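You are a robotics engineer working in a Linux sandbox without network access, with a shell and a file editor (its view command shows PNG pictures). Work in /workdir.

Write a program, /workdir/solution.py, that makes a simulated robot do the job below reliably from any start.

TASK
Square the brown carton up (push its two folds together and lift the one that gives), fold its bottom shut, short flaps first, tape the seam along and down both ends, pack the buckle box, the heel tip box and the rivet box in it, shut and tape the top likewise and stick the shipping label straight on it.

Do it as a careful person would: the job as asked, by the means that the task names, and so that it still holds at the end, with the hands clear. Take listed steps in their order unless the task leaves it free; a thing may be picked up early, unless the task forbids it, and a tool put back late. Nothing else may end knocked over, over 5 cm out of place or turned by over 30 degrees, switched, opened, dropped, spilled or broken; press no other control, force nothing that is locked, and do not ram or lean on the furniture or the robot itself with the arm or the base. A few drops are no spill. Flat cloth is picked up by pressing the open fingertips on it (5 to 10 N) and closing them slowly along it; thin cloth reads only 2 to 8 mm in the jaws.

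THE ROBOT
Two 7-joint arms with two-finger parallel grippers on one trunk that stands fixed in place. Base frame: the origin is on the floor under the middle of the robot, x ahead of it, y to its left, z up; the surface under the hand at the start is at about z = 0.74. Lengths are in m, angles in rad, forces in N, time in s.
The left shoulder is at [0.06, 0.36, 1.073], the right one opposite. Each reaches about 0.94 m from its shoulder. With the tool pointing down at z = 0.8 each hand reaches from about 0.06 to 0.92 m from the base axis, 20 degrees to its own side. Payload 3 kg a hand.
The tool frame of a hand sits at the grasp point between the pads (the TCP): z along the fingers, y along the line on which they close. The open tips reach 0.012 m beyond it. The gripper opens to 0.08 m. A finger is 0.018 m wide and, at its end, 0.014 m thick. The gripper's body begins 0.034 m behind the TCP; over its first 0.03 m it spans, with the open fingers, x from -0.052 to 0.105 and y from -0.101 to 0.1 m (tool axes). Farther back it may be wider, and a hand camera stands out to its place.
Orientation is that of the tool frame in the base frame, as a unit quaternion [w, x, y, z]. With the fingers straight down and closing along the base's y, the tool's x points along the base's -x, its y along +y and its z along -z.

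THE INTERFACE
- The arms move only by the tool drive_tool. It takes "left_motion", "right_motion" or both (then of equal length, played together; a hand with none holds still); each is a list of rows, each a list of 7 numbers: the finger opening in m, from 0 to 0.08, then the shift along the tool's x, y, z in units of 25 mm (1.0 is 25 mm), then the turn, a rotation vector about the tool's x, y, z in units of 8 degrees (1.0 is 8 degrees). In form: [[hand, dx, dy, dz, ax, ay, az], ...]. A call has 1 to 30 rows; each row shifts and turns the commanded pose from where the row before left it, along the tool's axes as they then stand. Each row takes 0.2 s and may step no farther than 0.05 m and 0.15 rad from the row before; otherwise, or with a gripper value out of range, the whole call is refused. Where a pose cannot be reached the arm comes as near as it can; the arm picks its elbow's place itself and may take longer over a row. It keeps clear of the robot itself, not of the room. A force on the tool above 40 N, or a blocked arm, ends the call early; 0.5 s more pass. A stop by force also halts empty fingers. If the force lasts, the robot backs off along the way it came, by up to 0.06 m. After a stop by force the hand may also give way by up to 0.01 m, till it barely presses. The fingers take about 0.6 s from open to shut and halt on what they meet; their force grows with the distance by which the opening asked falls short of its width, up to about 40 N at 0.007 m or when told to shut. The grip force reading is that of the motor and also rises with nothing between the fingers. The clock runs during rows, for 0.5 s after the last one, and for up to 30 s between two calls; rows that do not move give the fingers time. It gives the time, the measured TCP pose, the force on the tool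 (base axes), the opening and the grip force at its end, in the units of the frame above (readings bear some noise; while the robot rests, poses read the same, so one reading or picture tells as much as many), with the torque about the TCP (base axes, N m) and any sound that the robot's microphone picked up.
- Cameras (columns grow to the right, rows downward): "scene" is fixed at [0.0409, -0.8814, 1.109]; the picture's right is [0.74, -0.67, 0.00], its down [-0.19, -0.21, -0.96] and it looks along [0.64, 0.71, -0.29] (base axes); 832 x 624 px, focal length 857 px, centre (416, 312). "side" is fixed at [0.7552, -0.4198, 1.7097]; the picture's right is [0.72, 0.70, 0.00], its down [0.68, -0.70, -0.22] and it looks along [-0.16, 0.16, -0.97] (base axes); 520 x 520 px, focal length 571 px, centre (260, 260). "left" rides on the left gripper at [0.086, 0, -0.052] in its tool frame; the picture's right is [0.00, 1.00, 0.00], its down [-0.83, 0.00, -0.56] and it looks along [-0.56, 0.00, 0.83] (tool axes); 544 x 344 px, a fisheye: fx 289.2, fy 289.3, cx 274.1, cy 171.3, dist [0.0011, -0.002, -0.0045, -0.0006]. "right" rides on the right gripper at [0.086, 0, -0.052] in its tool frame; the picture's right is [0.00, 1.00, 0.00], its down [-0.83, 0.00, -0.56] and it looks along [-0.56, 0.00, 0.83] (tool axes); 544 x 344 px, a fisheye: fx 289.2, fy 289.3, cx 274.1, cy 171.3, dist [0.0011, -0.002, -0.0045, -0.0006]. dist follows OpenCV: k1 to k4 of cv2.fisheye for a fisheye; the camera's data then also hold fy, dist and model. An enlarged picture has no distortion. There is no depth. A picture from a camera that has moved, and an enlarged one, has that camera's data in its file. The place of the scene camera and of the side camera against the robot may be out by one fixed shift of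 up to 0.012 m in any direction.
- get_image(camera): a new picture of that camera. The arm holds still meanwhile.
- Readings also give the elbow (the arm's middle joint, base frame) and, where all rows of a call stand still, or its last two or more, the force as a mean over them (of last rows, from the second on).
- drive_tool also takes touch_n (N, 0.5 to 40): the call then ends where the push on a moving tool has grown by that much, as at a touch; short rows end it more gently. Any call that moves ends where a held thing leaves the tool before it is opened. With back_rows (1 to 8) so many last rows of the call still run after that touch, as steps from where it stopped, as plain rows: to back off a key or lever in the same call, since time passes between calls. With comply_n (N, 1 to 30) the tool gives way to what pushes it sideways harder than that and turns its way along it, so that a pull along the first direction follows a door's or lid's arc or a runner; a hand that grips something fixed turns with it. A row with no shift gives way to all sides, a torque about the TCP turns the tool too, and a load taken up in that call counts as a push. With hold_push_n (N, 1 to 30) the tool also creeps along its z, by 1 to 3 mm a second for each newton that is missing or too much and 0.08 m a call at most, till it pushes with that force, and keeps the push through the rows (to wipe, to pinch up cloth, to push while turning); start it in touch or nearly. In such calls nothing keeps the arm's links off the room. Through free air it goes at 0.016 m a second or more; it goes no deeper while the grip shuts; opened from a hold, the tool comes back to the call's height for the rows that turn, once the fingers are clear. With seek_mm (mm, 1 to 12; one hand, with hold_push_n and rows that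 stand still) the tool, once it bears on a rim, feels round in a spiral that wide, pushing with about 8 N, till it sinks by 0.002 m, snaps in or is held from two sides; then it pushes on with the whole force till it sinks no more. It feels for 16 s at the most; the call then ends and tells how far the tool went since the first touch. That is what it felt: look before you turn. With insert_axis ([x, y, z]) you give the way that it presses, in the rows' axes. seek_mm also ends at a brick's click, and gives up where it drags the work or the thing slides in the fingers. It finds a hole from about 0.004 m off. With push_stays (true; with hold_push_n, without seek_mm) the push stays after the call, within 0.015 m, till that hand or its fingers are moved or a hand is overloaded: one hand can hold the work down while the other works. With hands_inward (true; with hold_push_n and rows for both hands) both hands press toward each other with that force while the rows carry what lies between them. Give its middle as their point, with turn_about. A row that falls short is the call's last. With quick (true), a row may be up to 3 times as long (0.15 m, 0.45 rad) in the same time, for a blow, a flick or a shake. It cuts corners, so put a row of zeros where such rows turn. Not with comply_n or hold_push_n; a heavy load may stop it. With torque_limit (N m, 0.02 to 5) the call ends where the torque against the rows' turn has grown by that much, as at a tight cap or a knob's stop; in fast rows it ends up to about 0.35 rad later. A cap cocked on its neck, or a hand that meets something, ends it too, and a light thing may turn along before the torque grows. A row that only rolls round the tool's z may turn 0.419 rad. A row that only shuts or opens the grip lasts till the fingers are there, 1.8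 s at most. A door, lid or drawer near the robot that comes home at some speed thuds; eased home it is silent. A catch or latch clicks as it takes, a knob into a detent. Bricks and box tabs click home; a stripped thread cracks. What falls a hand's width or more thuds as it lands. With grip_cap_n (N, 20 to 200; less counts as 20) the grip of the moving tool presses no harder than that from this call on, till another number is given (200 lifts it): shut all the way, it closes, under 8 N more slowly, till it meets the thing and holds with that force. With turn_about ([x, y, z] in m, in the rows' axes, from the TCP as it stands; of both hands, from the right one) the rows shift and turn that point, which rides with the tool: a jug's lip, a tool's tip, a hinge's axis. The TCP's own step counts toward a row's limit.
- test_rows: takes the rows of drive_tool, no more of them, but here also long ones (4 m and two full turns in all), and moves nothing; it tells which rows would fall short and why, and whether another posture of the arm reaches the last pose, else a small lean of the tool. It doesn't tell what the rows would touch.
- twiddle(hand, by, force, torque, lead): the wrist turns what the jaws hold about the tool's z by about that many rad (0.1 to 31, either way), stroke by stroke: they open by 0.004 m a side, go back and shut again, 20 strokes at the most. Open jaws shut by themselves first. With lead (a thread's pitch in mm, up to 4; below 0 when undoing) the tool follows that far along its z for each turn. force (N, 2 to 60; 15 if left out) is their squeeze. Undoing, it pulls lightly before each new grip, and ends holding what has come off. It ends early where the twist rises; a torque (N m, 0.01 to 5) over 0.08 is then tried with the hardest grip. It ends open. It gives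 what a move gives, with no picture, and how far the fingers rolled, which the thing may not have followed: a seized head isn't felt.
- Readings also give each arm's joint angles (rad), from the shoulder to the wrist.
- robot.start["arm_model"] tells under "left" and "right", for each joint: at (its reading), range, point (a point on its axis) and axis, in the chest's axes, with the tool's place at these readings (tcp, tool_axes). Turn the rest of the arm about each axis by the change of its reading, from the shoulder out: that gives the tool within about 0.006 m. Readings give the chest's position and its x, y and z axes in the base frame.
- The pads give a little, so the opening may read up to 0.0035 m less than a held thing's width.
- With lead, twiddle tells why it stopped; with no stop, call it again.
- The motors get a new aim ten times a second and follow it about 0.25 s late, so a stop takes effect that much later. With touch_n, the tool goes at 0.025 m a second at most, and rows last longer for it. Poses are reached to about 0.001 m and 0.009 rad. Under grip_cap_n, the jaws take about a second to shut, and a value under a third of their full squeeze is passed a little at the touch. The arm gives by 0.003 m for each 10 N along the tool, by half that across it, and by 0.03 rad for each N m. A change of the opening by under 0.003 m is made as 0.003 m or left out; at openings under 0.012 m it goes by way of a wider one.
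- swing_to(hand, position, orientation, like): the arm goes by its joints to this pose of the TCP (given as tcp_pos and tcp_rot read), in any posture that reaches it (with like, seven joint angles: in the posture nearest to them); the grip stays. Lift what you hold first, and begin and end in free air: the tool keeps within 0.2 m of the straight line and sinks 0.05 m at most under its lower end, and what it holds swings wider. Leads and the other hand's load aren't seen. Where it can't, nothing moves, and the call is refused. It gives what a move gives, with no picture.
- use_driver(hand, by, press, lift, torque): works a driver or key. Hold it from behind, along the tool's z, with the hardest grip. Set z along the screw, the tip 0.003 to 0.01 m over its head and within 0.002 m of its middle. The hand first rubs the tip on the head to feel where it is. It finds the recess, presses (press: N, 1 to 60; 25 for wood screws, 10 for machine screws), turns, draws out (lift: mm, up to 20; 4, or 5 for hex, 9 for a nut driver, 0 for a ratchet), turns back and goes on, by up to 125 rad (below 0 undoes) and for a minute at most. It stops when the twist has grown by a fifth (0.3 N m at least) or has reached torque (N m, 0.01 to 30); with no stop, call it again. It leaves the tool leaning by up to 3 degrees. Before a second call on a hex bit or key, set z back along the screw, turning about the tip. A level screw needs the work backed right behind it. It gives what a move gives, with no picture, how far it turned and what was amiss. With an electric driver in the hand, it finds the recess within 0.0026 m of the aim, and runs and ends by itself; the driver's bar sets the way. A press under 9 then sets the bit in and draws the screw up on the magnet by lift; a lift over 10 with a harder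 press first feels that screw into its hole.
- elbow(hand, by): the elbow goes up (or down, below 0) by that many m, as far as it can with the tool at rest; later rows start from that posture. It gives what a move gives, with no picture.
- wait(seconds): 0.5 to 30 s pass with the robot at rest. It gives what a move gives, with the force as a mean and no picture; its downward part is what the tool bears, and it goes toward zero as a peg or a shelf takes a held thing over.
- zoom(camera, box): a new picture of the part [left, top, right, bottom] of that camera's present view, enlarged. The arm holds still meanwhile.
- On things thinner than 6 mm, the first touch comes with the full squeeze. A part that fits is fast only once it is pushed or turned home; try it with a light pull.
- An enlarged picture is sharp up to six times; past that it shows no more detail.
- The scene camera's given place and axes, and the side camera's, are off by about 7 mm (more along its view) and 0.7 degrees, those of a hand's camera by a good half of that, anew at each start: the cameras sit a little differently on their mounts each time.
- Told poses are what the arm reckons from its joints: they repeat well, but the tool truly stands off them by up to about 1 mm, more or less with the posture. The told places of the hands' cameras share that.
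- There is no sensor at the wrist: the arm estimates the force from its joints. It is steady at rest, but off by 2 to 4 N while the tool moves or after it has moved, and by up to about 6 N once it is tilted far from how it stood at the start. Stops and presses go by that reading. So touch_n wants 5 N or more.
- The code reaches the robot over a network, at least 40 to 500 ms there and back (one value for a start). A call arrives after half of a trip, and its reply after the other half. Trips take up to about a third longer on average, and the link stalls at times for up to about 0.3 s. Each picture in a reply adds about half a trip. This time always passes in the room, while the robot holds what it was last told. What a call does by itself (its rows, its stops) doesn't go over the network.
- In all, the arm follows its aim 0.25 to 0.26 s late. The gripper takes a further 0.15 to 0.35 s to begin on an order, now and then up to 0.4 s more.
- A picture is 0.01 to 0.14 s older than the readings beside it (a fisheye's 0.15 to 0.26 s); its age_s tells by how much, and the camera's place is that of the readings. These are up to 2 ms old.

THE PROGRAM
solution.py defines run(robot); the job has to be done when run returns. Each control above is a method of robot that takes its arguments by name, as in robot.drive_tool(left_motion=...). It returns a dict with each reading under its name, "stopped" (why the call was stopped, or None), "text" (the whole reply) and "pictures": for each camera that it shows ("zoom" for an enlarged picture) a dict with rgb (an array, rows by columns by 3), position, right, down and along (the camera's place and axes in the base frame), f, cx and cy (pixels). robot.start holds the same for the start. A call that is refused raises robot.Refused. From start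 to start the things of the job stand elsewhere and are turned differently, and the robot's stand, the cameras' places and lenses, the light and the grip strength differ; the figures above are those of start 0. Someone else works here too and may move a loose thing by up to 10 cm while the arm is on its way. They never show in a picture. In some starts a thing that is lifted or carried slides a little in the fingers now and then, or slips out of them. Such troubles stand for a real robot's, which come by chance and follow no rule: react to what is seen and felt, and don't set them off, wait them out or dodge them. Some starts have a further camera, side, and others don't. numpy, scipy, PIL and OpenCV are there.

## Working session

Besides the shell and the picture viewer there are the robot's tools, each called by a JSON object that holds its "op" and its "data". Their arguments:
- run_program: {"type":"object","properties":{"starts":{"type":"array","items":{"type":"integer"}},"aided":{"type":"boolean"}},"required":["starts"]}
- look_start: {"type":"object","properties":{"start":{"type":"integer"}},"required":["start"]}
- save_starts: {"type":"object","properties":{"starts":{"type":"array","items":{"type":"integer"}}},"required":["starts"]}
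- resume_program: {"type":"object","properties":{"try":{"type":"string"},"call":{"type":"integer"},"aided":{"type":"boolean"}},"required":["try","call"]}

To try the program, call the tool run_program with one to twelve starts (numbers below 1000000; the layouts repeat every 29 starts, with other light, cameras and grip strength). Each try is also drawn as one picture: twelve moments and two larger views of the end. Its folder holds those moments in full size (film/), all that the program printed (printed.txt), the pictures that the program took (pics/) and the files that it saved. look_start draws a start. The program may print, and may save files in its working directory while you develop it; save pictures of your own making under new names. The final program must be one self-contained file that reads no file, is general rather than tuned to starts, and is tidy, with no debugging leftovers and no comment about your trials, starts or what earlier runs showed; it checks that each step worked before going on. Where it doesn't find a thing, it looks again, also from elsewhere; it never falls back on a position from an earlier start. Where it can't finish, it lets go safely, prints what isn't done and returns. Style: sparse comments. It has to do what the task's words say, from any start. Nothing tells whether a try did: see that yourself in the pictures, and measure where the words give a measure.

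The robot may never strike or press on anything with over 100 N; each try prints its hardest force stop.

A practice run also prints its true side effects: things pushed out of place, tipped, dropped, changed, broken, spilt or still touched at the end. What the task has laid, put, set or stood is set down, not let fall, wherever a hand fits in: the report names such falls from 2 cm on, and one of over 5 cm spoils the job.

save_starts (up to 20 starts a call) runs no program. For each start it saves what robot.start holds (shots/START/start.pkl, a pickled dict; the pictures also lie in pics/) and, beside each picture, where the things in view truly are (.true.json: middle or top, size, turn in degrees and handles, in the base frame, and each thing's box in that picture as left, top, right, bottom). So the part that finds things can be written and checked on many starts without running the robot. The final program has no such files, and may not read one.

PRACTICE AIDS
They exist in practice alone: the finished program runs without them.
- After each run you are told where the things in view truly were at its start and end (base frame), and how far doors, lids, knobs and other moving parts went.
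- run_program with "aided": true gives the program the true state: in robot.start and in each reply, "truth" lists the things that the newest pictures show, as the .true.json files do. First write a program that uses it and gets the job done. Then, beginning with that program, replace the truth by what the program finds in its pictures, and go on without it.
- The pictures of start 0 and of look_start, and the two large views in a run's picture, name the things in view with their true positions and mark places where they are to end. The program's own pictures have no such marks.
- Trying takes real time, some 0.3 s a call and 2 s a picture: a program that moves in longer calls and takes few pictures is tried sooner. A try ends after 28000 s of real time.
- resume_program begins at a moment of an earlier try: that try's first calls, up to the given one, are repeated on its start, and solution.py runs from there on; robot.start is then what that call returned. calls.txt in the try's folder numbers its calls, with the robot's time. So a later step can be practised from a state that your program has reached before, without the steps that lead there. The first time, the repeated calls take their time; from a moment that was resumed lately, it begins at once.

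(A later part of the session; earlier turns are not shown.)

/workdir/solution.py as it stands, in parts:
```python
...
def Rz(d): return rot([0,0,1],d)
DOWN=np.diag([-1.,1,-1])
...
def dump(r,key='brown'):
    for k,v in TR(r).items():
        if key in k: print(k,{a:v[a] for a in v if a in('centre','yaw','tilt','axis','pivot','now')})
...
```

View /workdir/v/m.png

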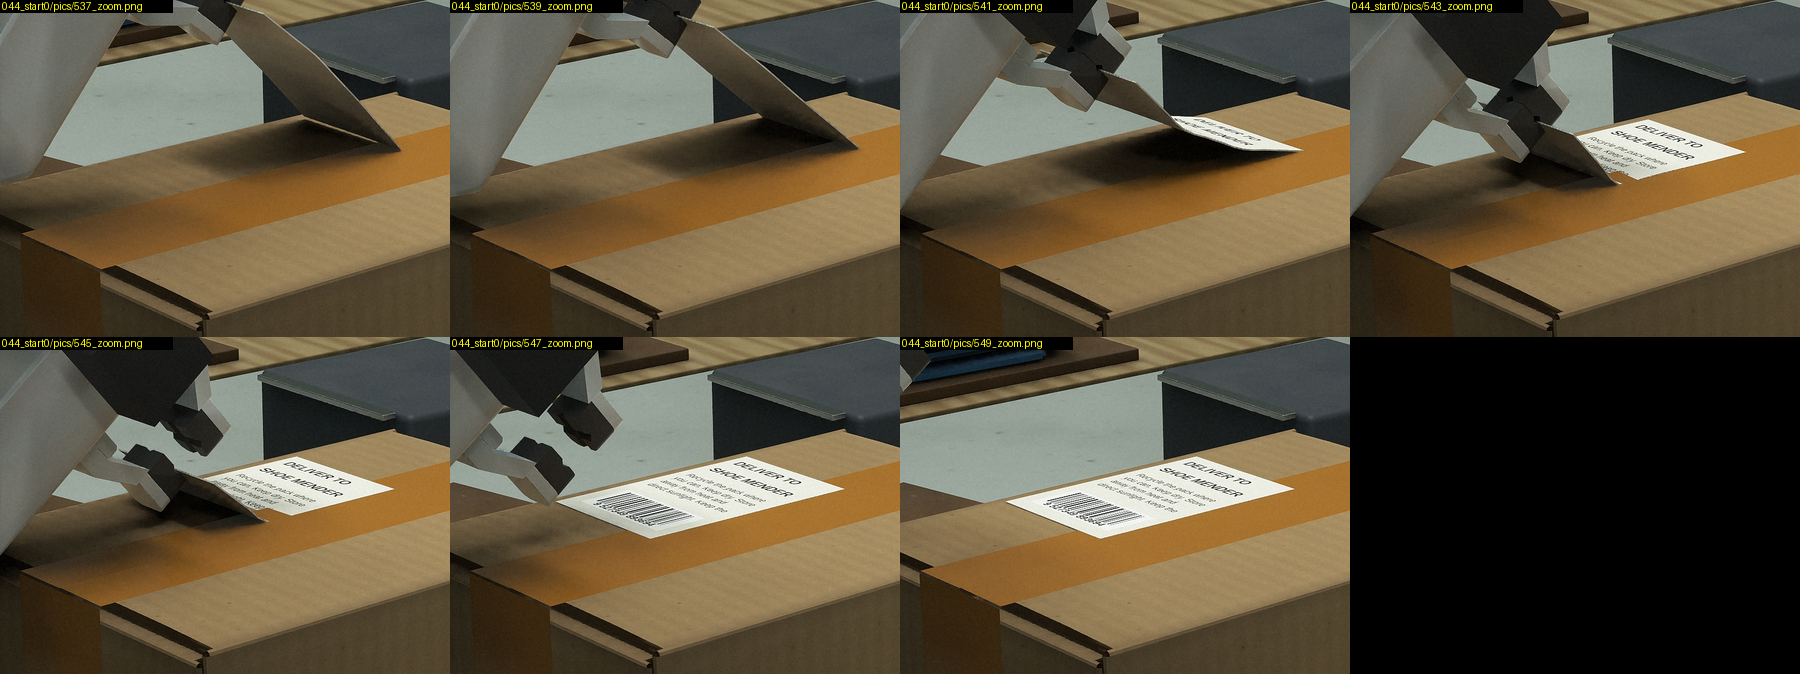

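```bash
cd /workdir
for r in 010 011 012 013 021; do sed -n '/^def run/,$p' runs/${r}_start0/solution.py; echo ----; done; cut -c1-200 runs/010_start0/printed.txt | sed -e 's/|.* L / L /' | head -24
```

```text
def run(robot):
    b=Bot(robot)
    c=TR(robot.start)['brown carton']; O=A(*c['centre'][:2],0.74); C=Rz(c['yaw'])
    W=lambda x,y,z:O+C@A(x,y,z)
    ex,ey,ez=C.T
    def hand(side,a):
        a=np.radians(a); return frame(-ez*np.cos(a)-side*ex*np.sin(a),-side*ey)
    def tcp(R,e): return e-R@A(-0.009,0,0.012)
    first=True
    for aL,hL,aR,hR in ((5,0.003,15,0.0085),(5,0.002,15,0.007),(8,0.0045,15,0.010),(0,0.0005,0,0.001),(-10,0.0005,-10,0.001)):
        RL,RR=hand(-1,aL),hand(1,aR)
        if first: b.play({'left':b.line('left',W(-0.122,0,0.2),RL,0.04,n=20),'right':b.line('right',W(0.275,0,0.2),RR,0.04,n=20)})
        first=False
        b.play({'left':b.line('left',tcp(RL,W(-0.11,0,0.02)),RL,n=8),'right':b.line('right',tcp(RR,W(0.265,0,0.02)),RR,n=8)})
        b.play({'left':b.line('left',tcp(RL,W(-0.11,0,hL)),RL,n=2),'right':b.line('right',tcp(RR,W(0.265,0,hR)),RR,n=2)})
        for h,R,e in(('left',RL,W(-0.11,0,hL)),('right',RR,W(0.265,0,hR))):
            err=tcp(R,e)-b.pose(h)[0]; b.cmd[h]=(b.pose(h)[0],R)
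        b.play({'left':b.line('left',tcp(RL,W(-0.11,0,hL)),RL,n=1),'right':b.line('right',tcp(RR,W(0.265,0,hR)),RR,n=1)})
        print('cfg',aL,hL,aR,hR)
        b.move('right',tcp(RR,W(0.23,0,hR)),touch_n=6)
        pl,pr=b.cmd['left'][0],b.cmd['right'][0]
        for d,z in ((14,1),(24,4),(26,10)):
            r=b.play({'left':b.line('left',pl+ex*d*0.0005,n=4),'right':b.line('right',pr-ex*d*0.0005+ez*z*0.001,n=4)}); st(b,(d,z))
            if r['stopped']: break
        if TR(r)['brown carton right wall']['now']>3: break
        b.play({'left':b.line('left',pl,n=4),'right':b.line('right',pr,n=4)})
        b.play({'left':b.line('left',pl-ex*0.005+ez*0.01,n=1),'right':b.line('right',pr+ex*0.005+ez*0.01,n=1)})
        c=TR(b.last)['brown carton']; O=A(*c['centre'][:2],0.74); C=Rz(c['yaw']); ex,ey,ez=C.T
    robot.zoom(camera='scene',box=[200,300,700,620])
----
def run(robot):
    b=Bot(robot)
    c=TR(robot.start)['brown carton']; O=A(*c['centre'][:2],0.74); C=Rz(c['yaw'])
    W=lambda x,y,z:O+C@A(x,y,z)
    ex,ey,ez=C.T
    def hand(side,a):
        a=np.radians(a); return frame(-ez*np.cos(a)-side*ex*np.sin(a),-side*ey)
    def tcp(R,e): return e-R@A(-0.009,0,0.012)
    RL,RR=hand(-1,5),hand(1,15)
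    b.cmd['left']=(b.cmd['left'][0]+ex*0.013,RL); b.cmd['right']=(b.cmd['right'][0]-ex*0.013,RR)
    for th,bias,aL in ((12,10,5),(20,7,5),(30,5,15),(45,4,25),(60,3,30),(75,3,30)):
        t=np.radians(th); RL=hand(-1,aL)
        pl=tcp(RL,W(-0.105+bias*0.001,0,0.001+0.018*np.sin(np.radians(aL))))
        pr=tcp(RR,W(0.105+0.15*np.cos(t)-bias*0.001,0,0.0035+0.15*np.sin(t)))
        b.play({'left':b.line('left',pl,RL,n=6),'right':b.line('right',pr,n=6)}); st2(b,th)
    robot.zoom(camera='scene',box=[200,150,700,620])
    b.move('right',b.cmd['right'][0]+ex*0.01,step=0.003); st2(b,'back')
    b.move('right',b.cmd['right'][0]+ex*0.02+ez*0.01,step=0.005); st2(b,'back')
    b.move('right',b.cmd['right'][0]+ex*0.05+ez*0.03,step=0.01); st2(b,'back')
    b.last=robot.wait(seconds=5); st2(b,'wait')
    robot.get_image(camera='scene')
----
def run(robot):
    b=Bot(robot)
    O=A(0.552,-0.281,0.74); C=Rz(-98)
    W=lambda x,y,z:O+C@A(x,y,z)
    ex,ey,ez=C.T
    def hand(side,a):
        a=np.radians(a); return frame(-ez*np.cos(a)-side*ex*np.sin(a),-side*ey)
    def tcp(R,e): return e-R@A(-0.009,0,0.012)
    RR=hand(1,15)
    def at(th,dn):
        t=np.radians(th); r=0.15-dn*0.001
        return tcp(RR,W(0.105+r*np.cos(t)-0.003,0,0.0035+r*np.sin(t)))
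    b.move('right',at(80,4),step=0.004); st2(b,'press')
    b.move('left',b.cmd['left'][0]-ex*0.02+ez*0.01,step=0.004); st2(b,'left off')
    b.move('left',b.cmd['left'][0]-ex*0.1+ez*0.2); st2(b,'left off')
    th0=80
    for top in (110,140,165):
        for th in range(th0+10,top+9,10):
            th=min(th,top); b.move('right',at(th,4),step=0.007); st2(b,th)
        robot.get_image(camera='scene')
        if top<165:
          for th in range(top-15,top-61,-15):
            b.move('right',at(th,4),step=0.007); st2(b,th)
          th0=th
    for th in range(155,70,-15):
        b.move('right',at(th,-2),step=0.007); st2(b,th)
    b.move('right',b.cmd['right'][0]+ex*0.05+ez*0.03,step=0.01); st2(b,'back')
    robot.get_image(camera='scene')
----
def run(robot):
    b=Bot(robot)
    O=A(0.552,-0.278,0.74); C=Rz(-98)
    W=lambda x,y,z:O+C@A(x,y,z)
    ex,ey,ez=C.T
    def hand(side,a):
        a=np.radians(a); return frame(-ez*np.cos(a)-side*ex*np.sin(a),-side*ey)
    def tcp(R,e): return e-R@A(-0.009,0,0.012)
    RR=hand(1,15)
    def at(th,dn,up=0):
        t=np.radians(th); r=0.15-dn*0.001
        return tcp(RR,W(0.105+r*np.cos(t),0,0.0035+r*np.sin(t)+up))
    b.cmd['right']=(at(110,4),RR)
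    for th,dn,up in ((120,2,0),(130,0,0),(140,0,0.002),(150,0,.004),(160,0,.006),(168,0,.008),(174,0,0.008),(178,0,0.008)):
        b.move('right',at(th,dn,up),step=0.007); st2(b,th)
    robot.get_image(camera='scene')
    b.last=robot.wait(seconds=3); st2(b,'wait')
    for th in range(165,80,-15):
        b.move('right',at(th,-4,0.008),step=0.007); st2(b,th)
    b.move('right',b.cmd['right'][0]+ex*0.05+ez*0.03,step=0.01); st2(b,'back')
    b.last=robot.wait(seconds=10); st2(b,'wait')
    robot.get_image(camera='scene')
----
def run(robot):
    b=Bot(robot)
    C=A(0.552,-0.25,0.818)
    def clamp(C,yaw,half,z):
        lx=Rz(yaw)[:,0]
        return {h:(*wall_pose(A(*(C+n*half)[:2],z),n,10),0.06) for h,n in(('left',-lx),('right',lx))}
    both(b,clamp(C,-98,0.125,0.93)); both(b,clamp(C,-98,0.125,0.875)); both(b,clamp(C,-98,0.1095,0.875),step=0.004); shr(b,'clamp')
    path={'left':[],'right':[]}
    for y in np.linspace(-98,-35,15)[1:]:
        for h,p in clamp(C,y,0.1095,0.875).items(): path[h].append(p)
    b.play(path); shr(b,'turned'); b.show()
    both(b,clamp(C,-35,0.125,0.875)); both(b,clamp(C,-35,0.14,0.96))
    b.move('left',A(0.5,0.1,1.05))
    c=TR(robot.get_image(camera='side'))['brown carton']; print(c)
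    lx=Rz(c['yaw'])[:,0]; ly=Rz(c['yaw'])[:,1]; C=A(*c['centre'][:2],0.818)-lx*0.003
    R0=frame(ly,UP); p0=-ly*0.100+UP*0.077
    b.move('right',A(0.55,-0.4,1.05),w=0.04)
    swing(b,'right',C+p0-ly*0.045+UP*0.1,R0,[0.4,0.5,-0.8,2.6,1.8,1.9,-1.3]); b.show()
    b.move('right',C+p0-ly*0.045,R0,step=0.02); b.show()
    b.move('right',C+p0,R0,step=0.01); shr(b,'open')
    b.move('right',w=0.0,grip_cap_n=25); b.move('right'); shr(b,'shut')
    robot.get_image(camera='scene')
    b.move('right',C+p0+UP*0.02,step=0.005); shr(b,'lift')
    for ts in([10,20,30],[40,50,60],[70,80,90]):
        path=[]
        for t in np.arange(ts[0]-7.5,ts[-1]+0.1,2.5):
            Q=rot(-lx,t); cc=C+UP*(0.02+0.078*(np.cos(np.radians(t))-1)+0.123*np.sin(np.radians(t)))
            path.append((cc+Q@p0,Q@R0,0.0))
        b.play({'right':path}); shr(b,t)
    robot.get_image(camera='scene')
    p,R=b.cmd['right']
    Z=Rz(-c['yaw']); c2=A(0.53,-0.27,cc[2]); b.move('right',c2+Z@(p-cc),Z@R,turn=0.08); shr(b,'yaw')
    b.move('right',b.cmd['right'][0]-UP*0.021,step=0.004); shr(b,'down')
    b.move('right',w=0.03); shr(b,'open'); b.move('right',b.cmd['right'][0]+UP*0.08); shr(b,'up')
    robot.get_image(camera='scene'); dump(robot.get_image(camera='side'))
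----
cfg 5 0.003 15 0.0085
STOP stopped in row 1 (right hand): the force on the tool changed by as much as was asked; the 
(14, 1) t12.7 C[0.553, -0.281, 0.742] yaw-98.0 tilt0 rw2.0 bw178.0 lw2.0  L [ 0.5692 -0.1679  0.7533] [1.7, 13.8, 1.7]  R [ 0.5132 -0.5447  0.7595] [-2.
(24, 4) t14.3 C[0.554, -0.281, 0.742] yaw-98.0 tilt0 rw4.2 bw175.8 lw4.2  L [ 0.5704 -0.1684  0.7534] [1.8, 24.7, 4.2]  R [ 0.5134 -0.544   0.7633] [-4.
(26, 10) t15.8 C[0.554, -0.281, 0.742] yaw-98.0 tilt0 rw6.9 bw173.1 lw6.9  L [ 0.5705 -0.1684  0.7534] [1.6, 26.6, 5.1]  R [ 0.5141 -0.5436  0.7705] [-4
```

```bash
cd /workdir
mkdir -p src; cat > src/a_core.py <<'EOF'
"""Sets up a flat carton, tapes its bottom, packs three boxes, tapes its top and labels it."""
from collections import namedtuple

import cv2
import numpy as np
from scipy.optimize import least_squares
from scipy.spatial.transform import Rotation

X, Y, Z = np.eye(3)
DOWN = np.diag([-1.0, 1.0, -1.0])
TABLE = 0.74
SHOULDER = {'left': np.array([0.06, 0.36, 1.073]), 'right': np.array([0.06, -0.36, 1.073])}
SIDE = {'left': 1, 'right': -1}
LENS = np.array([0.086, 0.0, -0.052])
LENS_TILT = 34.0
TIP = 0.012


class Trouble(Exception):
    """A step did not come out as it should."""


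# ---------------------------------------------------------------- geometry

def vec(*a):
    return np.array(a, float)


def unit(v):
    return np.asarray(v, float) / np.linalg.norm(v)


def sin(deg):
    return np.sin(np.radians(deg))


def cos(deg):
    return np.cos(np.radians(deg))


def wrap(deg, period=360):
    return (deg + period / 2) % period - period / 2


def bearing(v):
    return np.degrees(np.arctan2(v[1], v[0]))


def heading(deg):
    return vec(cos(deg), sin(deg), 0)


def at(p, z):
    return vec(p[0], p[1], z)


def span(a, b):
    return np.linalg.norm(np.subtract(a[:2], b[:2]))


def rot(axis, deg):
    return Rotation.from_rotvec(unit(axis) * np.radians(deg)).as_matrix()


def rotvec(R):
    return Rotation.from_matrix(R).as_rotvec()


def turned(v):
    return Rotation.from_rotvec(v).as_matrix()


def tool(fingers, camera):
    """Tool axes with the fingers along one direction and the camera toward another."""
    z = unit(fingers)
    x = unit(camera - z * (camera @ z))
    return np.column_stack([x, np.cross(z, x), z])


def steps(a, b, size):
    return np.linspace(a, b, int(np.ceil(abs(b - a) / size)) + 1)[1:]


def lean_and_roll(hand, p, R):
    """Splits tool axes into a lean from the vertical and a roll within the wrist's range."""
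    axis = np.cross(-Z, R[:, 2])
    size = np.linalg.norm(axis)
    lean = axis * np.arctan2(size, -R[2, 2]) / size if size > 1e-9 else np.zeros(3)
    roll = bearing((turned(-lean) @ R @ DOWN)[:, 0])
    middle = bearing(p - SHOULDER[hand]) - 45 * SIDE[hand]
    return lean, middle + wrap(roll - middle)


# ---------------------------------------------------------------- arms

Pose = namedtuple('Pose', 'p R w step', defaults=(None, None, None, 0.048))


class Arms:
    """Plays way points on the two arms and keeps their latest readings."""

    def __init__(self, robot):
        self.robot = robot
        self.reply = robot.start
        self.aim = {h: Pose(*self.pose(h), min(self.width(h), 0.08)) for h in SIDE}

    def pose(self, hand):
        w, x, y, z = self.reply[hand + '_tcp_rot']
        return np.array(self.reply[hand + '_tcp_pos']), Rotation.from_quat([x, y, z, w]).as_matrix()

    def width(self, hand):
        return self.reply[hand + '_width']

    def force(self, hand):
        return np.array(self.reply[hand + '_contact_force'])

    def wait(self, seconds):
        self.reply = self.robot.wait(seconds=seconds)

    @staticmethod
    def leg(hand, a, b):
        """The way from pose a to pose b as a function of its fraction, and the rows that it takes."""
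        lean_a, roll_a = lean_and_roll(hand, a.p, a.R)
        lean_b, roll_b = lean_and_roll(hand, b.p, b.R)
        if abs(wrap(roll_b - roll_a)) < 30:
            roll_b = roll_a + wrap(roll_b - roll_a)

        def way(f):
            R = turned(lean_a + (lean_b - lean_a) * f) @ rot(Z, roll_a + (roll_b - roll_a) * f) @ DOWN
            return Pose(a.p + (b.p - a.p) * f, R, b.w)

        turn = max(np.linalg.norm(rotvec(way(f).R.T @ way(f + 0.01).R)) for f in (0, 0.5, 0.99)) * 100
        return way, max(1, int(np.ceil(max(np.linalg.norm(b.p - a.p) / b.step, turn / 0.14) - 1e-6)))

    def move(self, left=(), right=(), **options):
        """Takes each hand through its way points, leg by leg together. Returns why it stopped, if it did."""
        plans = {h: [way] if isinstance(way, Pose) else list(way) for h, way in zip(SIDE, (left, right)) if len(way)}
        rows = {h: [self.aim[h]] for h in plans}
        for k in range(max(map(len, plans.values()))):
            legs = {}
            for h, plan in plans.items():
                last = rows[h][-1]
                goal = plan[k] if k < len(plan) else Pose()
                legs[h] = self.leg(h, last, Pose(*(a if b is None else b for a, b in zip(last, goal))))
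            count = max(n for _, n in legs.values())
            for h, (way, _) in legs.items():
                rows[h] += [way((i + 1) / count) for i in range(count)]
        for first in range(0, len(rows[h]) - 1, 30):
            stopped = self.play({h: poses[first:first + 31] for h, poses in rows.items()}, options)
            if stopped:
                return stopped
        return None

    def play(self, rows, options):
        motion = {}
        for h, poses in rows.items():
            motion[h + '_motion'] = [
                [float(b.w), *(a.R.T @ (b.p - a.p) / 0.025).tolist(), *(rotvec(a.R.T @ b.R) / np.radians(8)).tolist()]
                for a, b in zip(poses, poses[1:])]
        self.reply = self.robot.drive_tool(**motion, **options)
        stopped = self.reply['stopped']
        short = []
        for h, poses in rows.items():
            p, R = self.pose(h)
            self.aim[h] = poses[-1]
            missed = np.linalg.norm(p - poses[-1].p) > 0.022 or np.linalg.norm(rotvec(R.T @ poses[-1].R)) > 0.12
            if stopped or missed:
                self.aim[h] = Pose(p, R, poses[-1].w)
            if missed and not stopped:
                short.append(h)
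        if short:
            raise Trouble(f'the {short[0]} arm fell short')
        if stopped and 'touch_n' not in options:
            raise Trouble(stopped)
        return stopped

    def one(self, hand, *way, **options):
        return self.move(**{hand: way}, **options)


def view_pose(lens, azimuth, pitch):
    """Tool pose that puts the hand's camera at a place, looking along an azimuth and pitched below level."""
    R = rot(Z, azimuth) @ rot(Y, pitch - 90 + LENS_TILT) @ DOWN
    return Pose(lens - R @ LENS, R)


def view_of(target, distance, azimuth, pitch):
    return view_pose(target - distance * (heading(azimuth) * cos(pitch) - Z * sin(pitch)), azimuth, pitch)
EOF
cat > dev/log.py <<'EOF'


# ---- dev only
import pickle
LOG = []
def snap(arms, cam, tag):
    r = arms.robot.get_image(camera=cam); arms.reply = r
    c = dict(r['pictures'][cam]); n = len(LOG)
    cv2.imwrite(f'my_{n:03d}_{tag}.png', c.pop('rgb')[..., ::-1])
    LOG.append(dict(tag=tag, hand=cam, cam=c, file=f'my_{n:03d}_{tag}.png', truth={t['name']: t for t in r.get('truth', [])}, pose={h: arms.pose(h) for h in SIDE}, w={h: arms.width(h) for h in SIDE}, clock=r['clock']))
    pickle.dump(LOG, open('log.pkl', 'wb'))
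    return LOG[-1]['truth']
EOF
cat > dev/e2.py <<'EOF'
def run(robot):
    np.set_printoptions(precision=3, suppress=True, linewidth=200)
    a = Arms(robot)
    a.move(left=view_pose(vec(0.38, 0.10, 1.2), 0, 70)._replace(w=0.08), right=view_pose(vec(0.38, -0.42, 1.2), 0, 70)._replace(w=0.08))
    T = {**snap(a, 'left', 'survey'), **snap(a, 'right', 'survey')}
    c = T['brown carton']; C = at(c['centre'], 0.747) + heading(c['yaw']) * 0.075
    for azl, azr in ((-75, 60), (-125, 130)):
        L = view_of(C + Y * 0.16, 0.36, azl, 58); R = view_of(C - Y * 0.03, 0.33, azr, 68)
        a.move(left=Pose(vec(0.45, 0.2, 1.12), L.R), right=R); snap(a, 'right', 'cal')
        a.move(left=L, right=Pose(vec(0.45, -0.6, 1.12))); snap(a, 'left', 'cal')
        print(a.reply['left_joint angles'], a.reply['right_joint angles'])
    print(a.reply['clock'])
EOF
cat src/a_core.py dev/log.py dev/e2.py > solution.py
```

```text
(no output)
```

{"op": "run_program", "data": {"starts": [1,2,4,7,8,13,15,21,23,24,26,27], "aided": true}}

```text
start 1: the program crashed; ended at 2 s after 2 calls; force stops 0; side effects: none; picture: runs/045_start1/film.png
truly, at the start (base frame, m): brown carton middle [0.535, -0.223, 0.742], turned -100.0 degrees; buckle box middle [0.441, -0.003, 0.766], turned 143.0 degrees; brown carton inside top [0.493, -0.216, 0.818], turned -100.0 degrees; heel tip box middle [0.494, 0.066, 0.767], turned 143.0 degrees; rivet box middle [0.545, 0.133, 0.764], turned 143.0 degrees; shipping label middle [0.678, 0.031, 0.815], turned -88.0 degrees; order board middle [0.5, 0.058, 0.744], turned 53.0 degrees; label feeder middle [0.716, 0.032, 0.777], turned -88.0 degrees; brown carton back wall middle [0.509, -0.371, 0.751], turned to 178.0 degrees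 (shut 90.0, open 0.0); brown carton left wall middle [0.54, -0.193, 0.748], turned to 2.0 degrees (shut 90.0, open 0.0); brown carton back top flap middle [0.594, -0.386, 0.751], turned to 0.0 degrees (shut 90.0, open 0.0); brown carton left top flap middle [0.621, -0.208, 0.748], turned to 0.0 degrees (shut 90.0, open 0.0); brown carton front top flap middle [0.62, -0.238, 0.742], turned to 0.0 degrees (shut 90.0, open 0.0); brown carton back bottom flap middle [0.424, -0.356, 0.751], turned to 0.0 degrees (shut 90.0, open 0.0); brown carton left bottom flap middle [0.459, -0.179, 0.748], turned to 0.0 degrees (shut 90.0, open 0.0); brown carton front bottom flap middle [0.45, -0.208, 0.742], turned to 0.0 degrees (shut 90.0, open 0.0)
truly, at the end (base frame, m): brown carton middle [0.535, -0.223, 0.742], turned -100.0 degrees; buckle box middle [0.441, -0.003, 0.766], turned 143.0 degrees; brown carton inside top [0.493, -0.216, 0.818], turned -100.0 degrees; heel tip box middle [0.494, 0.066, 0.767], turned 143.0 degrees; rivet box middle [0.545, 0.133, 0.764], turned 143.0 degrees; shipping label middle [0.678, 0.031, 0.815], turned -88.0 degrees; brown carton back bottom flap middle [0.424, -0.356, 0.751], turned to 0.0 degrees (shut 90.0, open 0.0); brown carton back wall middle [0.509, -0.371, 0.751], turned to 178.0 degrees (shut 90.0, open 0.0); order board middle [0.5, 0.058, 0.744], turned 53.0 degrees; brown carton back top flap middle [0.594, -0.386, 0.751], turned to 0.0 degrees (shut 90.0, open 0.0); red tape gun middle [0.528, -0.578, 0.769], turned -2.0 degrees; brown carton front bottom flap middle [0.45, -0.208, 0.742], turned to 0.0 degrees (shut 90.0, open 0.0); label feeder middle [0.716, 0.032, 0.777], turned -88.0 degrees
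truly, parts that move: brown carton back wall turns from 90 (shut) to 0 (open) degrees: 178 at the start, 178 to 178 on the way, 178 at the end; brown carton left wall turns from 90 (shut) to 0 (open) degrees: 2 at the start, 2 to 2 on the way, 2 at the end; brown carton back top flap turns from 90 (shut) to 0 (open) degrees: 0 at the start, 0 to 0 on the way, 0 at the end; brown carton left top flap turns from 90 (shut) to 0 (open) degrees: 0 at the start, 0 to 0 on the way, 0 at the end; brown carton front top flap turns from 90 (shut) to 0 (open) degrees: 0 at the start, 0 to 0 on the way, 0 at the end; brown carton back bottom flap turns from 90 (shut) to 0 (open) degrees: 0 at the start, 0 to 0 on the way, 0 at the end; brown carton left bottom flap turns from 90 (shut) to 0 (open) degrees: 0 at the start, 0 to 0 on the way, 0 at the end; brown carton front bottom flap turns from 90 (shut) to 0 (open) degrees: 0 at the start, 0 to 0 on the way, 0 at the end
Traceback (most recent call last):
  File "solution.py", line 205, in run
    T = {**snap(a, 'left', 'survey'), **snap(a, 'right', 'survey')}
           ~~~~^^^^^^^^^^^^^^^^^^^^^
  File "solution.py", line 198, in snap
    LOG.append(dict(tag=tag, hand=cam, cam=c, file=f'my_{n:03d}_{tag}.png', truth={t['name']: t for t in r.get('truth', [])}, pose={h: arms.pose(h) for h in SIDE}, w={h: arms.width(h) for h in SIDE}, clock=r['clock']))
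                                                                                                                                       ~~~~~~~~~^^^
  File "solution.py", line 108, in pose
    w, x, y, z = self.reply[hand + '_tcp_rot']
                 ~~~~~~~~~~^^^^^^^^^^^^^^^^^^^
KeyError: 'left_tcp_rot'

start 2: the program crashed; ended at 1 s after 2 calls; force stops 0; side effects: none; picture: runs/045_start2/film.png
truly, at the start (base frame, m): brown carton middle [0.618, -0.352, 0.742], turned -131.0 degrees; buckle box middle [0.56, -0.074, 0.766], turned -154.0 degrees; brown carton inside top [0.587, -0.325, 0.818], turned -131.0 degrees; heel tip box middle [0.521, 0.005, 0.767], turned -154.0 degrees; rivet box middle [0.484, 0.08, 0.764], turned -154.0 degrees; shipping label middle [0.731, -0.064, 0.815], turned -76.0 degrees; order board middle [0.531, 0.006, 0.744], turned 116.0 degrees; brown carton back bottom flap middle [0.455, -0.409, 0.751], turned to 0.0 degrees (shut 90.0, open 0.0); brown carton right bottom flap middle [0.439, -0.435, 0.744], turned to -0.0 degrees (shut 90.0, open 0.0); brown carton back wall middle [0.521, -0.466, 0.751], turned to 178.0 degrees (shut 90.0, open 0.0); brown carton front bottom flap middle [0.553, -0.296, 0.742], turned to 0.0 degrees (shut 90.0, open 0.0); brown carton back top flap middle [0.586, -0.522, 0.751], turned to 0.0 degrees (shut 90.0, open 0.0); brown carton left bottom flap middle [0.576, -0.275, 0.748], turned to 0.0 degrees (shut 90.0, open 0.0); label feeder middle [0.768, -0.055, 0.777], turned -76.0 degrees; brown carton left wall middle [0.638, -0.329, 0.748], turned to 2.0 degrees (shut 90.0, open 0.0); brown carton front top flap middle [0.684, -0.408, 0.742], turned to 0.0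 degrees (shut 90.0, open 0.0)
truly, at the end (base frame, m): buckle box middle [0.56, -0.074, 0.766], turned -154.0 degrees; brown carton inside top [0.587, -0.325, 0.818], turned -131.0 degrees; heel tip box middle [0.521, 0.005, 0.767], turned -154.0 degrees; rivet box middle [0.484, 0.08, 0.764], turned -154.0 degrees; shipping label middle [0.731, -0.064, 0.815], turned -76.0 degrees; brown carton back bottom flap middle [0.455, -0.409, 0.751], turned to 0.0 degrees (shut 90.0, open 0.0); brown carton right bottom flap middle [0.439, -0.435, 0.744], turned to -0.0 degrees (shut 90.0, open 0.0); brown carton back wall middle [0.521, -0.466, 0.751], turned to 178.0 degrees (shut 90.0, open 0.0); order board middle [0.531, 0.006, 0.744], turned 116.0 degrees; brown carton back top flap middle [0.586, -0.522, 0.751], turned to 0.0 degrees (shut 90.0, open 0.0); brown carton front bottom flap middle [0.553, -0.296, 0.742], turned to 0.0 degrees (shut 90.0, open 0.0); brown carton left bottom flap middle [0.576, -0.275, 0.748], turned to 0.0 degrees (shut 90.0, open 0.0); brown carton left wall middle [0.638, -0.329, 0.748], turned to 2.0 degrees (shut 90.0, open 0.0)
truly, parts that move: brown carton back bottom flap turns from 90 (shut) to 0 (open) degrees: 0 at the start, 0 to 0 on the way, 0 at the end; brown carton right bottom flap turns from 90 (shut) to 0 (open) degrees: -0 at the start, -0 to -0 on the way, -0 at the end; brown carton back wall turns from 90 (shut) to 0 (open) degrees: 178 at the start, 178 to 178 on the way, 178 at the end; brown carton front bottom flap turns from 90 (shut) to 0 (open) degrees: 0 at the start, 0 to 0 on the way, 0 at the end; brown carton back top flap turns from 90 (shut) to 0 (open) degrees: 0 at the start, 0 to 0 on the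 way, 0 at the end; brown carton left bottom flap turns from 90 (shut) to 0 (open) degrees: 0 at the start, 0 to 0 on the way, 0 at the end; brown carton left wall turns from 90 (shut) to 0 (open) degrees: 2 at the start, 2 to 2 on the way, 2 at the end; brown carton front top flap turns from 90 (shut) to 0 (open) degrees: 0 at the start, 0 to 0 on the way, 0 at the end
Traceback (most recent call last):
  File "solution.py", line 205, in run
    T = {**snap(a, 'left', 'survey'), **snap(a, 'right', 'survey')}
           ~~~~^^^^^^^^^^^^^^^^^^^^^
  File "solution.py", line 198, in snap
    LOG.append(dict(tag=tag, hand=cam, cam=c, file=f'my_{n:03d}_{tag}.png', truth={t['name']: t for t in r.get('truth', [])}, pose={h: arms.pose(h) for h in SIDE}, w={h: arms.width(h) for h in SIDE}, clock=r['clock']))
                                                                                                                                       ~~~~~~~~~^^^
  File "solution.py", line 108, in pose
    w, x, y, z = self.reply[hand + '_tcp_rot']
                 ~~~~~~~~~~^^^^^^^^^^^^^^^^^^^
KeyError: 'left_tcp_rot'

start 4: the program crashed; ended at 2 s after 2 calls; force stops 0; side effects: none; picture: runs/045_start4/film.png
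truly, at the start (base frame, m): brown carton middle [0.5, -0.195, 0.742], turned -84.0 degrees; buckle box middle [0.425, 0.217, 0.766], turned 27.0 degrees; brown carton inside top [0.458, -0.199, 0.818], turned -84.0 degrees; heel tip box middle [0.464, 0.138, 0.767], turned 27.0 degrees; rivet box middle [0.502, 0.064, 0.764], turned 27.0 degrees; shipping label middle [0.634, 0.051, 0.815], turned -84.0 degrees; brown carton back bottom flap middle [0.428, -0.353, 0.751], turned to 0.0 degrees (shut 90.0, open 0.0); brown carton back wall middle [0.514, -0.344, 0.751], turned to 178.0 degrees (shut 90.0, open 0.0); brown carton front bottom flap middle [0.414, -0.203, 0.742], turned to 0.0 degrees (shut 90.0, open 0.0); brown carton right bottom flap middle [0.435, -0.382, 0.744], turned to -0.0 degrees (shut 90.0, open 0.0); brown carton right wall middle [0.517, -0.374, 0.744], turned to 2.0 degrees (shut 90.0, open 0.0); brown carton left bottom flap middle [0.415, -0.173, 0.748], turned to 0.0 degrees (shut 90.0, open 0.0); brown carton left wall middle [0.497, -0.165, 0.748], turned to 2.0 degrees (shut 90.0, open 0.0); brown carton back top flap middle [0.6, -0.336, 0.751], turned to 0.0 degrees (shut 90.0, open 0.0); order board middle [0.454, 0.137, 0.744], turned -63.0 degrees; label feeder middle [0.671, 0.056, 0.777], turned -84.0 degrees
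truly, at the end (base frame, m): brown carton middle [0.5, -0.195, 0.742], turned -84.0 degrees; buckle box middle [0.425, 0.217, 0.766], turned 27.0 degrees; brown carton inside top [0.458, -0.199, 0.818], turned -84.0 degrees; heel tip box middle [0.464, 0.138, 0.767], turned 27.0 degrees; rivet box middle [0.502, 0.064, 0.764], turned 27.0 degrees; shipping label middle [0.634, 0.051, 0.815], turned -84.0 degrees; red tape gun middle [0.519, -0.505, 0.769], turned -11.0 degrees; brown carton back bottom flap middle [0.428, -0.353, 0.751], turned to 0.0 degrees (shut 90.0, open 0.0); brown carton right bottom flap middle [0.435, -0.382, 0.744], turned to -0.0 degrees (shut 90.0, open 0.0); order board middle [0.454, 0.137, 0.744], turned -63.0 degrees; brown carton back wall middle [0.514, -0.344, 0.751], turned to 178.0 degrees (shut 90.0, open 0.0); brown carton right wall middle [0.517, -0.374, 0.744], turned to 2.0 degrees (shut 90.0, open 0.0); brown carton back top flap middle [0.6, -0.336, 0.751], turned to 0.0 degrees (shut 90.0, open 0.0); label feeder middle [0.671, 0.056, 0.777], turned -84.0 degrees; brown carton front bottom flap middle [0.414, -0.203, 0.742], turned to 0.0 degrees (shut 90.0, open 0.0)
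truly, parts that move: brown carton back bottom flap turns from 90 (shut) to 0 (open) degrees: 0 at the start, 0 to 0 on the way, 0 at the end; brown carton back wall turns from 90 (shut) to 0 (open) degrees: 178 at the start, 178 to 178 on the way, 178 at the end; brown carton front bottom flap turns from 90 (shut) to 0 (open) degrees: 0 at the start, 0 to 0 on the way, 0 at the end; brown carton right bottom flap turns from 90 (shut) to 0 (open) degrees: -0 at the start, -0 to -0 on the way, -0 at the end; brown carton right wall turns from 90 (shut) to 0 (open) degrees: 2 at the start, 2 to 2 on the way, 2 at the end; brown carton left bottom flap turns from 90 (shut) to 0 (open) degrees: 0 at the start, 0 to 0 on the way, 0 at the end; brown carton left wall turns from 90 (shut) to 0 (open) degrees: 2 at the start, 2 to 2 on the way, 2 at the end; brown carton back top flap turns from 90 (shut) to 0 (open) degrees: 0 at the start, 0 to 0 on the way, 0 at the end
Traceback (most recent call last):
  File "solution.py", line 205, in run
    T = {**snap(a, 'left', 'survey'), **snap(a, 'right', 'survey')}
           ~~~~^^^^^^^^^^^^^^^^^^^^^
  File "solution.py", line 198, in snap
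    LOG.append(dict(tag=tag, hand=cam, cam=c, file=f'my_{n:03d}_{tag}.png', truth={t['name']: t for t in r.get('truth', [])}, pose={h: arms.pose(h) for h in SIDE}, w={h: arms.width(h) for h in SIDE}, clock=r['clock']))
                                                                                                                                       ~~~~~~~~~^^^
  File "solution.py", line 108, in pose
    w, x, y, z = self.reply[hand + '_tcp_rot']
                 ~~~~~~~~~~^^^^^^^^^^^^^^^^^^^
KeyError: 'left_tcp_rot'

start 7: the program crashed; ended at 2 s after 2 calls; force stops 0; side effects: none; picture: runs/045_start7/film.png
truly, at the start (base frame, m): brown carton middle [0.536, -0.047, 0.742], turned -70.0 degrees; buckle box middle [0.615, 0.273, 0.766], turned -90.0 degrees; brown carton inside top [0.496, -0.062, 0.818], turned -70.0 degrees; heel tip box middle [0.527, 0.274, 0.767], turned -90.0 degrees; rivet box middle [0.443, 0.274, 0.764], turned -90.0 degrees; shipping label middle [0.705, 0.144, 0.815], turned -83.0 degrees; brown carton back wall middle [0.587, -0.188, 0.751], turned to 178.0 degrees (shut 90.0, open 0.0); brown carton right wall middle [0.597, -0.217, 0.744], turned to 2.0 degrees (shut 90.0, open 0.0); brown carton back top flap middle [0.668, -0.159, 0.751], turned to 0.0 degrees (shut 90.0, open 0.0); brown carton back bottom flap middle [0.506, -0.218, 0.751], turned to 0.0 degrees (shut 90.0, open 0.0); brown carton right top flap middle [0.675, -0.188, 0.744], turned to -0.0 degrees (shut 90.0, open 0.0); brown carton right bottom flap middle [0.52, -0.245, 0.744], turned to -0.0 degrees (shut 90.0, open 0.0); brown carton front top flap middle [0.617, -0.018, 0.742], turned to 0.0 degrees (shut 90.0, open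 0.0); brown carton left wall middle [0.526, -0.019, 0.748], turned to 2.0 degrees (shut 90.0, open 0.0); brown carton front bottom flap middle [0.455, -0.077, 0.742], turned to 0.0 degrees (shut 90.0, open 0.0); order board middle [0.53, 0.284, 0.744], turned 180.0 degrees
truly, at the end (base frame, m): buckle box middle [0.615, 0.273, 0.766], turned -90.0 degrees; brown carton inside top [0.496, -0.062, 0.818], turned -70.0 degrees; heel tip box middle [0.527, 0.274, 0.767], turned -90.0 degrees; rivet box middle [0.443, 0.274, 0.764], turned -90.0 degrees; shipping label middle [0.705, 0.144, 0.815], turned -83.0 degrees; red tape gun middle [0.527, -0.503, 0.769], turned -4.0 degrees; brown carton left wall middle [0.526, -0.019, 0.748], turned to 2.0 degrees (shut 90.0, open 0.0); brown carton left bottom flap middle [0.448, -0.047, 0.748], turned to 0.0 degrees (shut 90.0, open 0.0); brown carton left top flap middle [0.603, 0.009, 0.748], turned to 0.0 degrees (shut 90.0, open 0.0); brown carton front bottom flap middle [0.455, -0.077, 0.742], turned to 0.0 degrees (shut 90.0, open 0.0); brown carton right bottom flap middle [0.52, -0.245, 0.744], turned to -0.0 degrees (shut 90.0, open 0.0); brown carton back bottom flap middle [0.506, -0.218, 0.751], turned to 0.0 degrees (shut 90.0, open 0.0); order board middle [0.53, 0.284, 0.744], turned 180.0 degrees; brown carton front top flap middle [0.617, -0.018, 0.742], turned to 0.0 degrees (shut 90.0, open 0.0)
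truly, parts that move: brown carton back wall turns from 90 (shut) to 0 (open) degrees: 178 at the start, 178 to 178 on the way, 178 at the end; brown carton right wall turns from 90 (shut) to 0 (open) degrees: 2 at the start, 2 to 2 on the way, 2 at the end; brown carton back top flap turns from 90 (shut) to 0 (open) degrees: 0 at the start, 0 to 0 on the way, 0 at the end; brown carton back bottom flap turns from 90 (shut) to 0 (open) degrees: 0 at the start, 0 to 0 on the way, 0 at the end; brown carton right top flap turns from 90 (shut) to 0 (open) degrees: -0 at the start, -0 to -0 on the way, -0 at the end; brown carton right bottom flap turns from 90 (shut) to 0 (open) degrees: -0 at the start, -0 to -0 on the way, -0 at the end; brown carton front top flap turns from 90 (shut) to 0 (open) degrees: 0 at the start, 0 to 0 on the way, 0 at the end; brown carton left wall turns from 90 (shut) to 0 (open) degrees: 2 at the start, 2 to 2 on the way, 2 at the end
Traceback (most recent call last):
  File "solution.py", line 205, in run
    T = {**snap(a, 'left', 'survey'), **snap(a, 'right', 'survey')}
           ~~~~^^^^^^^^^^^^^^^^^^^^^
  File "solution.py", line 198, in snap
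    LOG.append(dict(tag=tag, hand=cam, cam=c, file=f'my_{n:03d}_{tag}.png', truth={t['name']: t for t in r.get('truth', [])}, pose={h: arms.pose(h) for h in SIDE}, w={h: arms.width(h) for h in SIDE}, clock=r['clock']))
                                                                                                                                       ~~~~~~~~~^^^
  File "solution.py", line 108, in pose
    w, x, y, z = self.reply[hand + '_tcp_rot']
                 ~~~~~~~~~~^^^^^^^^^^^^^^^^^^^
KeyError: 'left_tcp_rot'

start 8: the program crashed; ended at 2 s after 2 calls; force stops 0; side effects: none; picture: runs/045_start8/film.png
truly, at the start (base frame, m): brown carton middle [0.533, -0.328, 0.742], turned -98.0 degrees; buckle box middle [0.458, 0.1, 0.766], turned 17.0 degrees; brown carton inside top [0.492, -0.322, 0.818], turned -98.0 degrees; heel tip box middle [0.484, 0.016, 0.767], turned 17.0 degrees; rivet box middle [0.508, -0.064, 0.764], turned 17.0 degrees; shipping label middle [0.646, -0.057, 0.815], turned -92.0 degrees; brown carton back wall middle [0.514, -0.476, 0.751], turned to 178.0 degrees (shut 90.0, open 0.0); label feeder middle [0.684, -0.058, 0.777], turned -92.0 degrees; brown carton back bottom flap middle [0.428, -0.465, 0.751], turned to 0.0 degrees (shut 90.0, open 0.0); brown carton front bottom flap middle [0.448, -0.316, 0.742], turned to 0.0 degrees (shut 90.0, open 0.0); brown carton left wall middle [0.537, -0.298, 0.748], turned to 2.0 degrees (shut 90.0, open 0.0); brown carton left bottom flap middle [0.456, -0.287, 0.748], turned to 0.0 degrees (shut 90.0, open 0.0); brown carton right wall middle [0.51, -0.506, 0.744], turned to 2.0 degrees (shut 90.0, open 0.0); brown carton right bottom flap middle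 [0.428, -0.495, 0.744], turned to -0.0 degrees (shut 90.0, open 0.0); order board middle [0.473, 0.016, 0.744], turned -73.0 degrees; brown carton back top flap middle [0.599, -0.488, 0.751], turned to 0.0 degrees (shut 90.0, open 0.0)
truly, at the end (base frame, m): brown carton middle [0.533, -0.328, 0.742], turned -98.0 degrees; buckle box middle [0.458, 0.1, 0.766], turned 17.0 degrees; brown carton inside top [0.492, -0.322, 0.818], turned -98.0 degrees; heel tip box middle [0.484, 0.016, 0.767], turned 17.0 degrees; rivet box middle [0.508, -0.064, 0.764], turned 17.0 degrees; shipping label middle [0.646, -0.057, 0.815], turned -92.0 degrees; brown carton back bottom flap middle [0.428, -0.465, 0.751], turned to 0.0 degrees (shut 90.0, open 0.0); brown carton back wall middle [0.514, -0.476, 0.751], turned to 178.0 degrees (shut 90.0, open 0.0); brown carton right bottom flap middle [0.428, -0.495, 0.744], turned to -0.0 degrees (shut 90.0, open 0.0); order board middle [0.473, 0.016, 0.744], turned -73.0 degrees; brown carton right wall middle [0.51, -0.506, 0.744], turned to 2.0 degrees (shut 90.0, open 0.0); brown carton front bottom flap middle [0.448, -0.316, 0.742], turned to 0.0 degrees (shut 90.0, open 0.0); brown carton left bottom flap middle [0.456, -0.287, 0.748], turned to 0.0 degrees (shut 90.0, open 0.0); brown carton left wall middle [0.537, -0.298, 0.748], turned to 2.0 degrees (shut 90.0, open 0.0); brown carton back top flap middle [0.599, -0.488, 0.751], turned to 0.0 degrees (shut 90.0, open 0.0); brown carton front top flap middle [0.619, -0.339, 0.742], turned to 0.0 degrees (shut 90.0, open 0.0)
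truly, parts that move: brown carton back wall turns from 90 (shut) to 0 (open) degrees: 178 at the start, 178 to 178 on the way, 178 at the end; brown carton back bottom flap turns from 90 (shut) to 0 (open) degrees: 0 at the start, 0 to 0 on the way, 0 at the end; brown carton front bottom flap turns from 90 (shut) to 0 (open) degrees: 0 at the start, 0 to 0 on the way, 0 at the end; brown carton left wall turns from 90 (shut) to 0 (open) degrees: 2 at the start, 2 to 2 on the way, 2 at the end; brown carton left bottom flap turns from 90 (shut) to 0 (open) degrees: 0 at the start, 0 to 0 on the way, 0 at the end; brown carton right wall turns from 90 (shut) to 0 (open) degrees: 2 at the start, 2 to 2 on the way, 2 at the end; brown carton right bottom flap turns from 90 (shut) to 0 (open) degrees: -0 at the start, -0 to -0 on the way, -0 at the end; brown carton back top flap turns from 90 (shut) to 0 (open) degrees: 0 at the start, 0 to 0 on the way, 0 at the end
Traceback (most recent call last):
  File "solution.py", line 205, in run
    T = {**snap(a, 'left', 'survey'), **snap(a, 'right', 'survey')}
           ~~~~^^^^^^^^^^^^^^^^^^^^^
  File "solution.py", line 198, in snap
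    LOG.append(dict(tag=tag, hand=cam, cam=c, file=f'my_{n:03d}_{tag}.png', truth={t['name']: t for t in r.get('truth', [])}, pose={h: arms.pose(h) for h in SIDE}, w={h: arms.width(h) for h in SIDE}, clock=r['clock']))
                                                                                                                                       ~~~~~~~~~^^^
  File "solution.py", line 108, in pose
    w, x, y, z = self.reply[hand + '_tcp_rot']
                 ~~~~~~~~~~^^^^^^^^^^^^^^^^^^^
KeyError: 'left_tcp_rot'

start 13: the program crashed; ended at 2 s after 2 calls; force stops 0; side effects: none; picture: runs/045_start13/film.png
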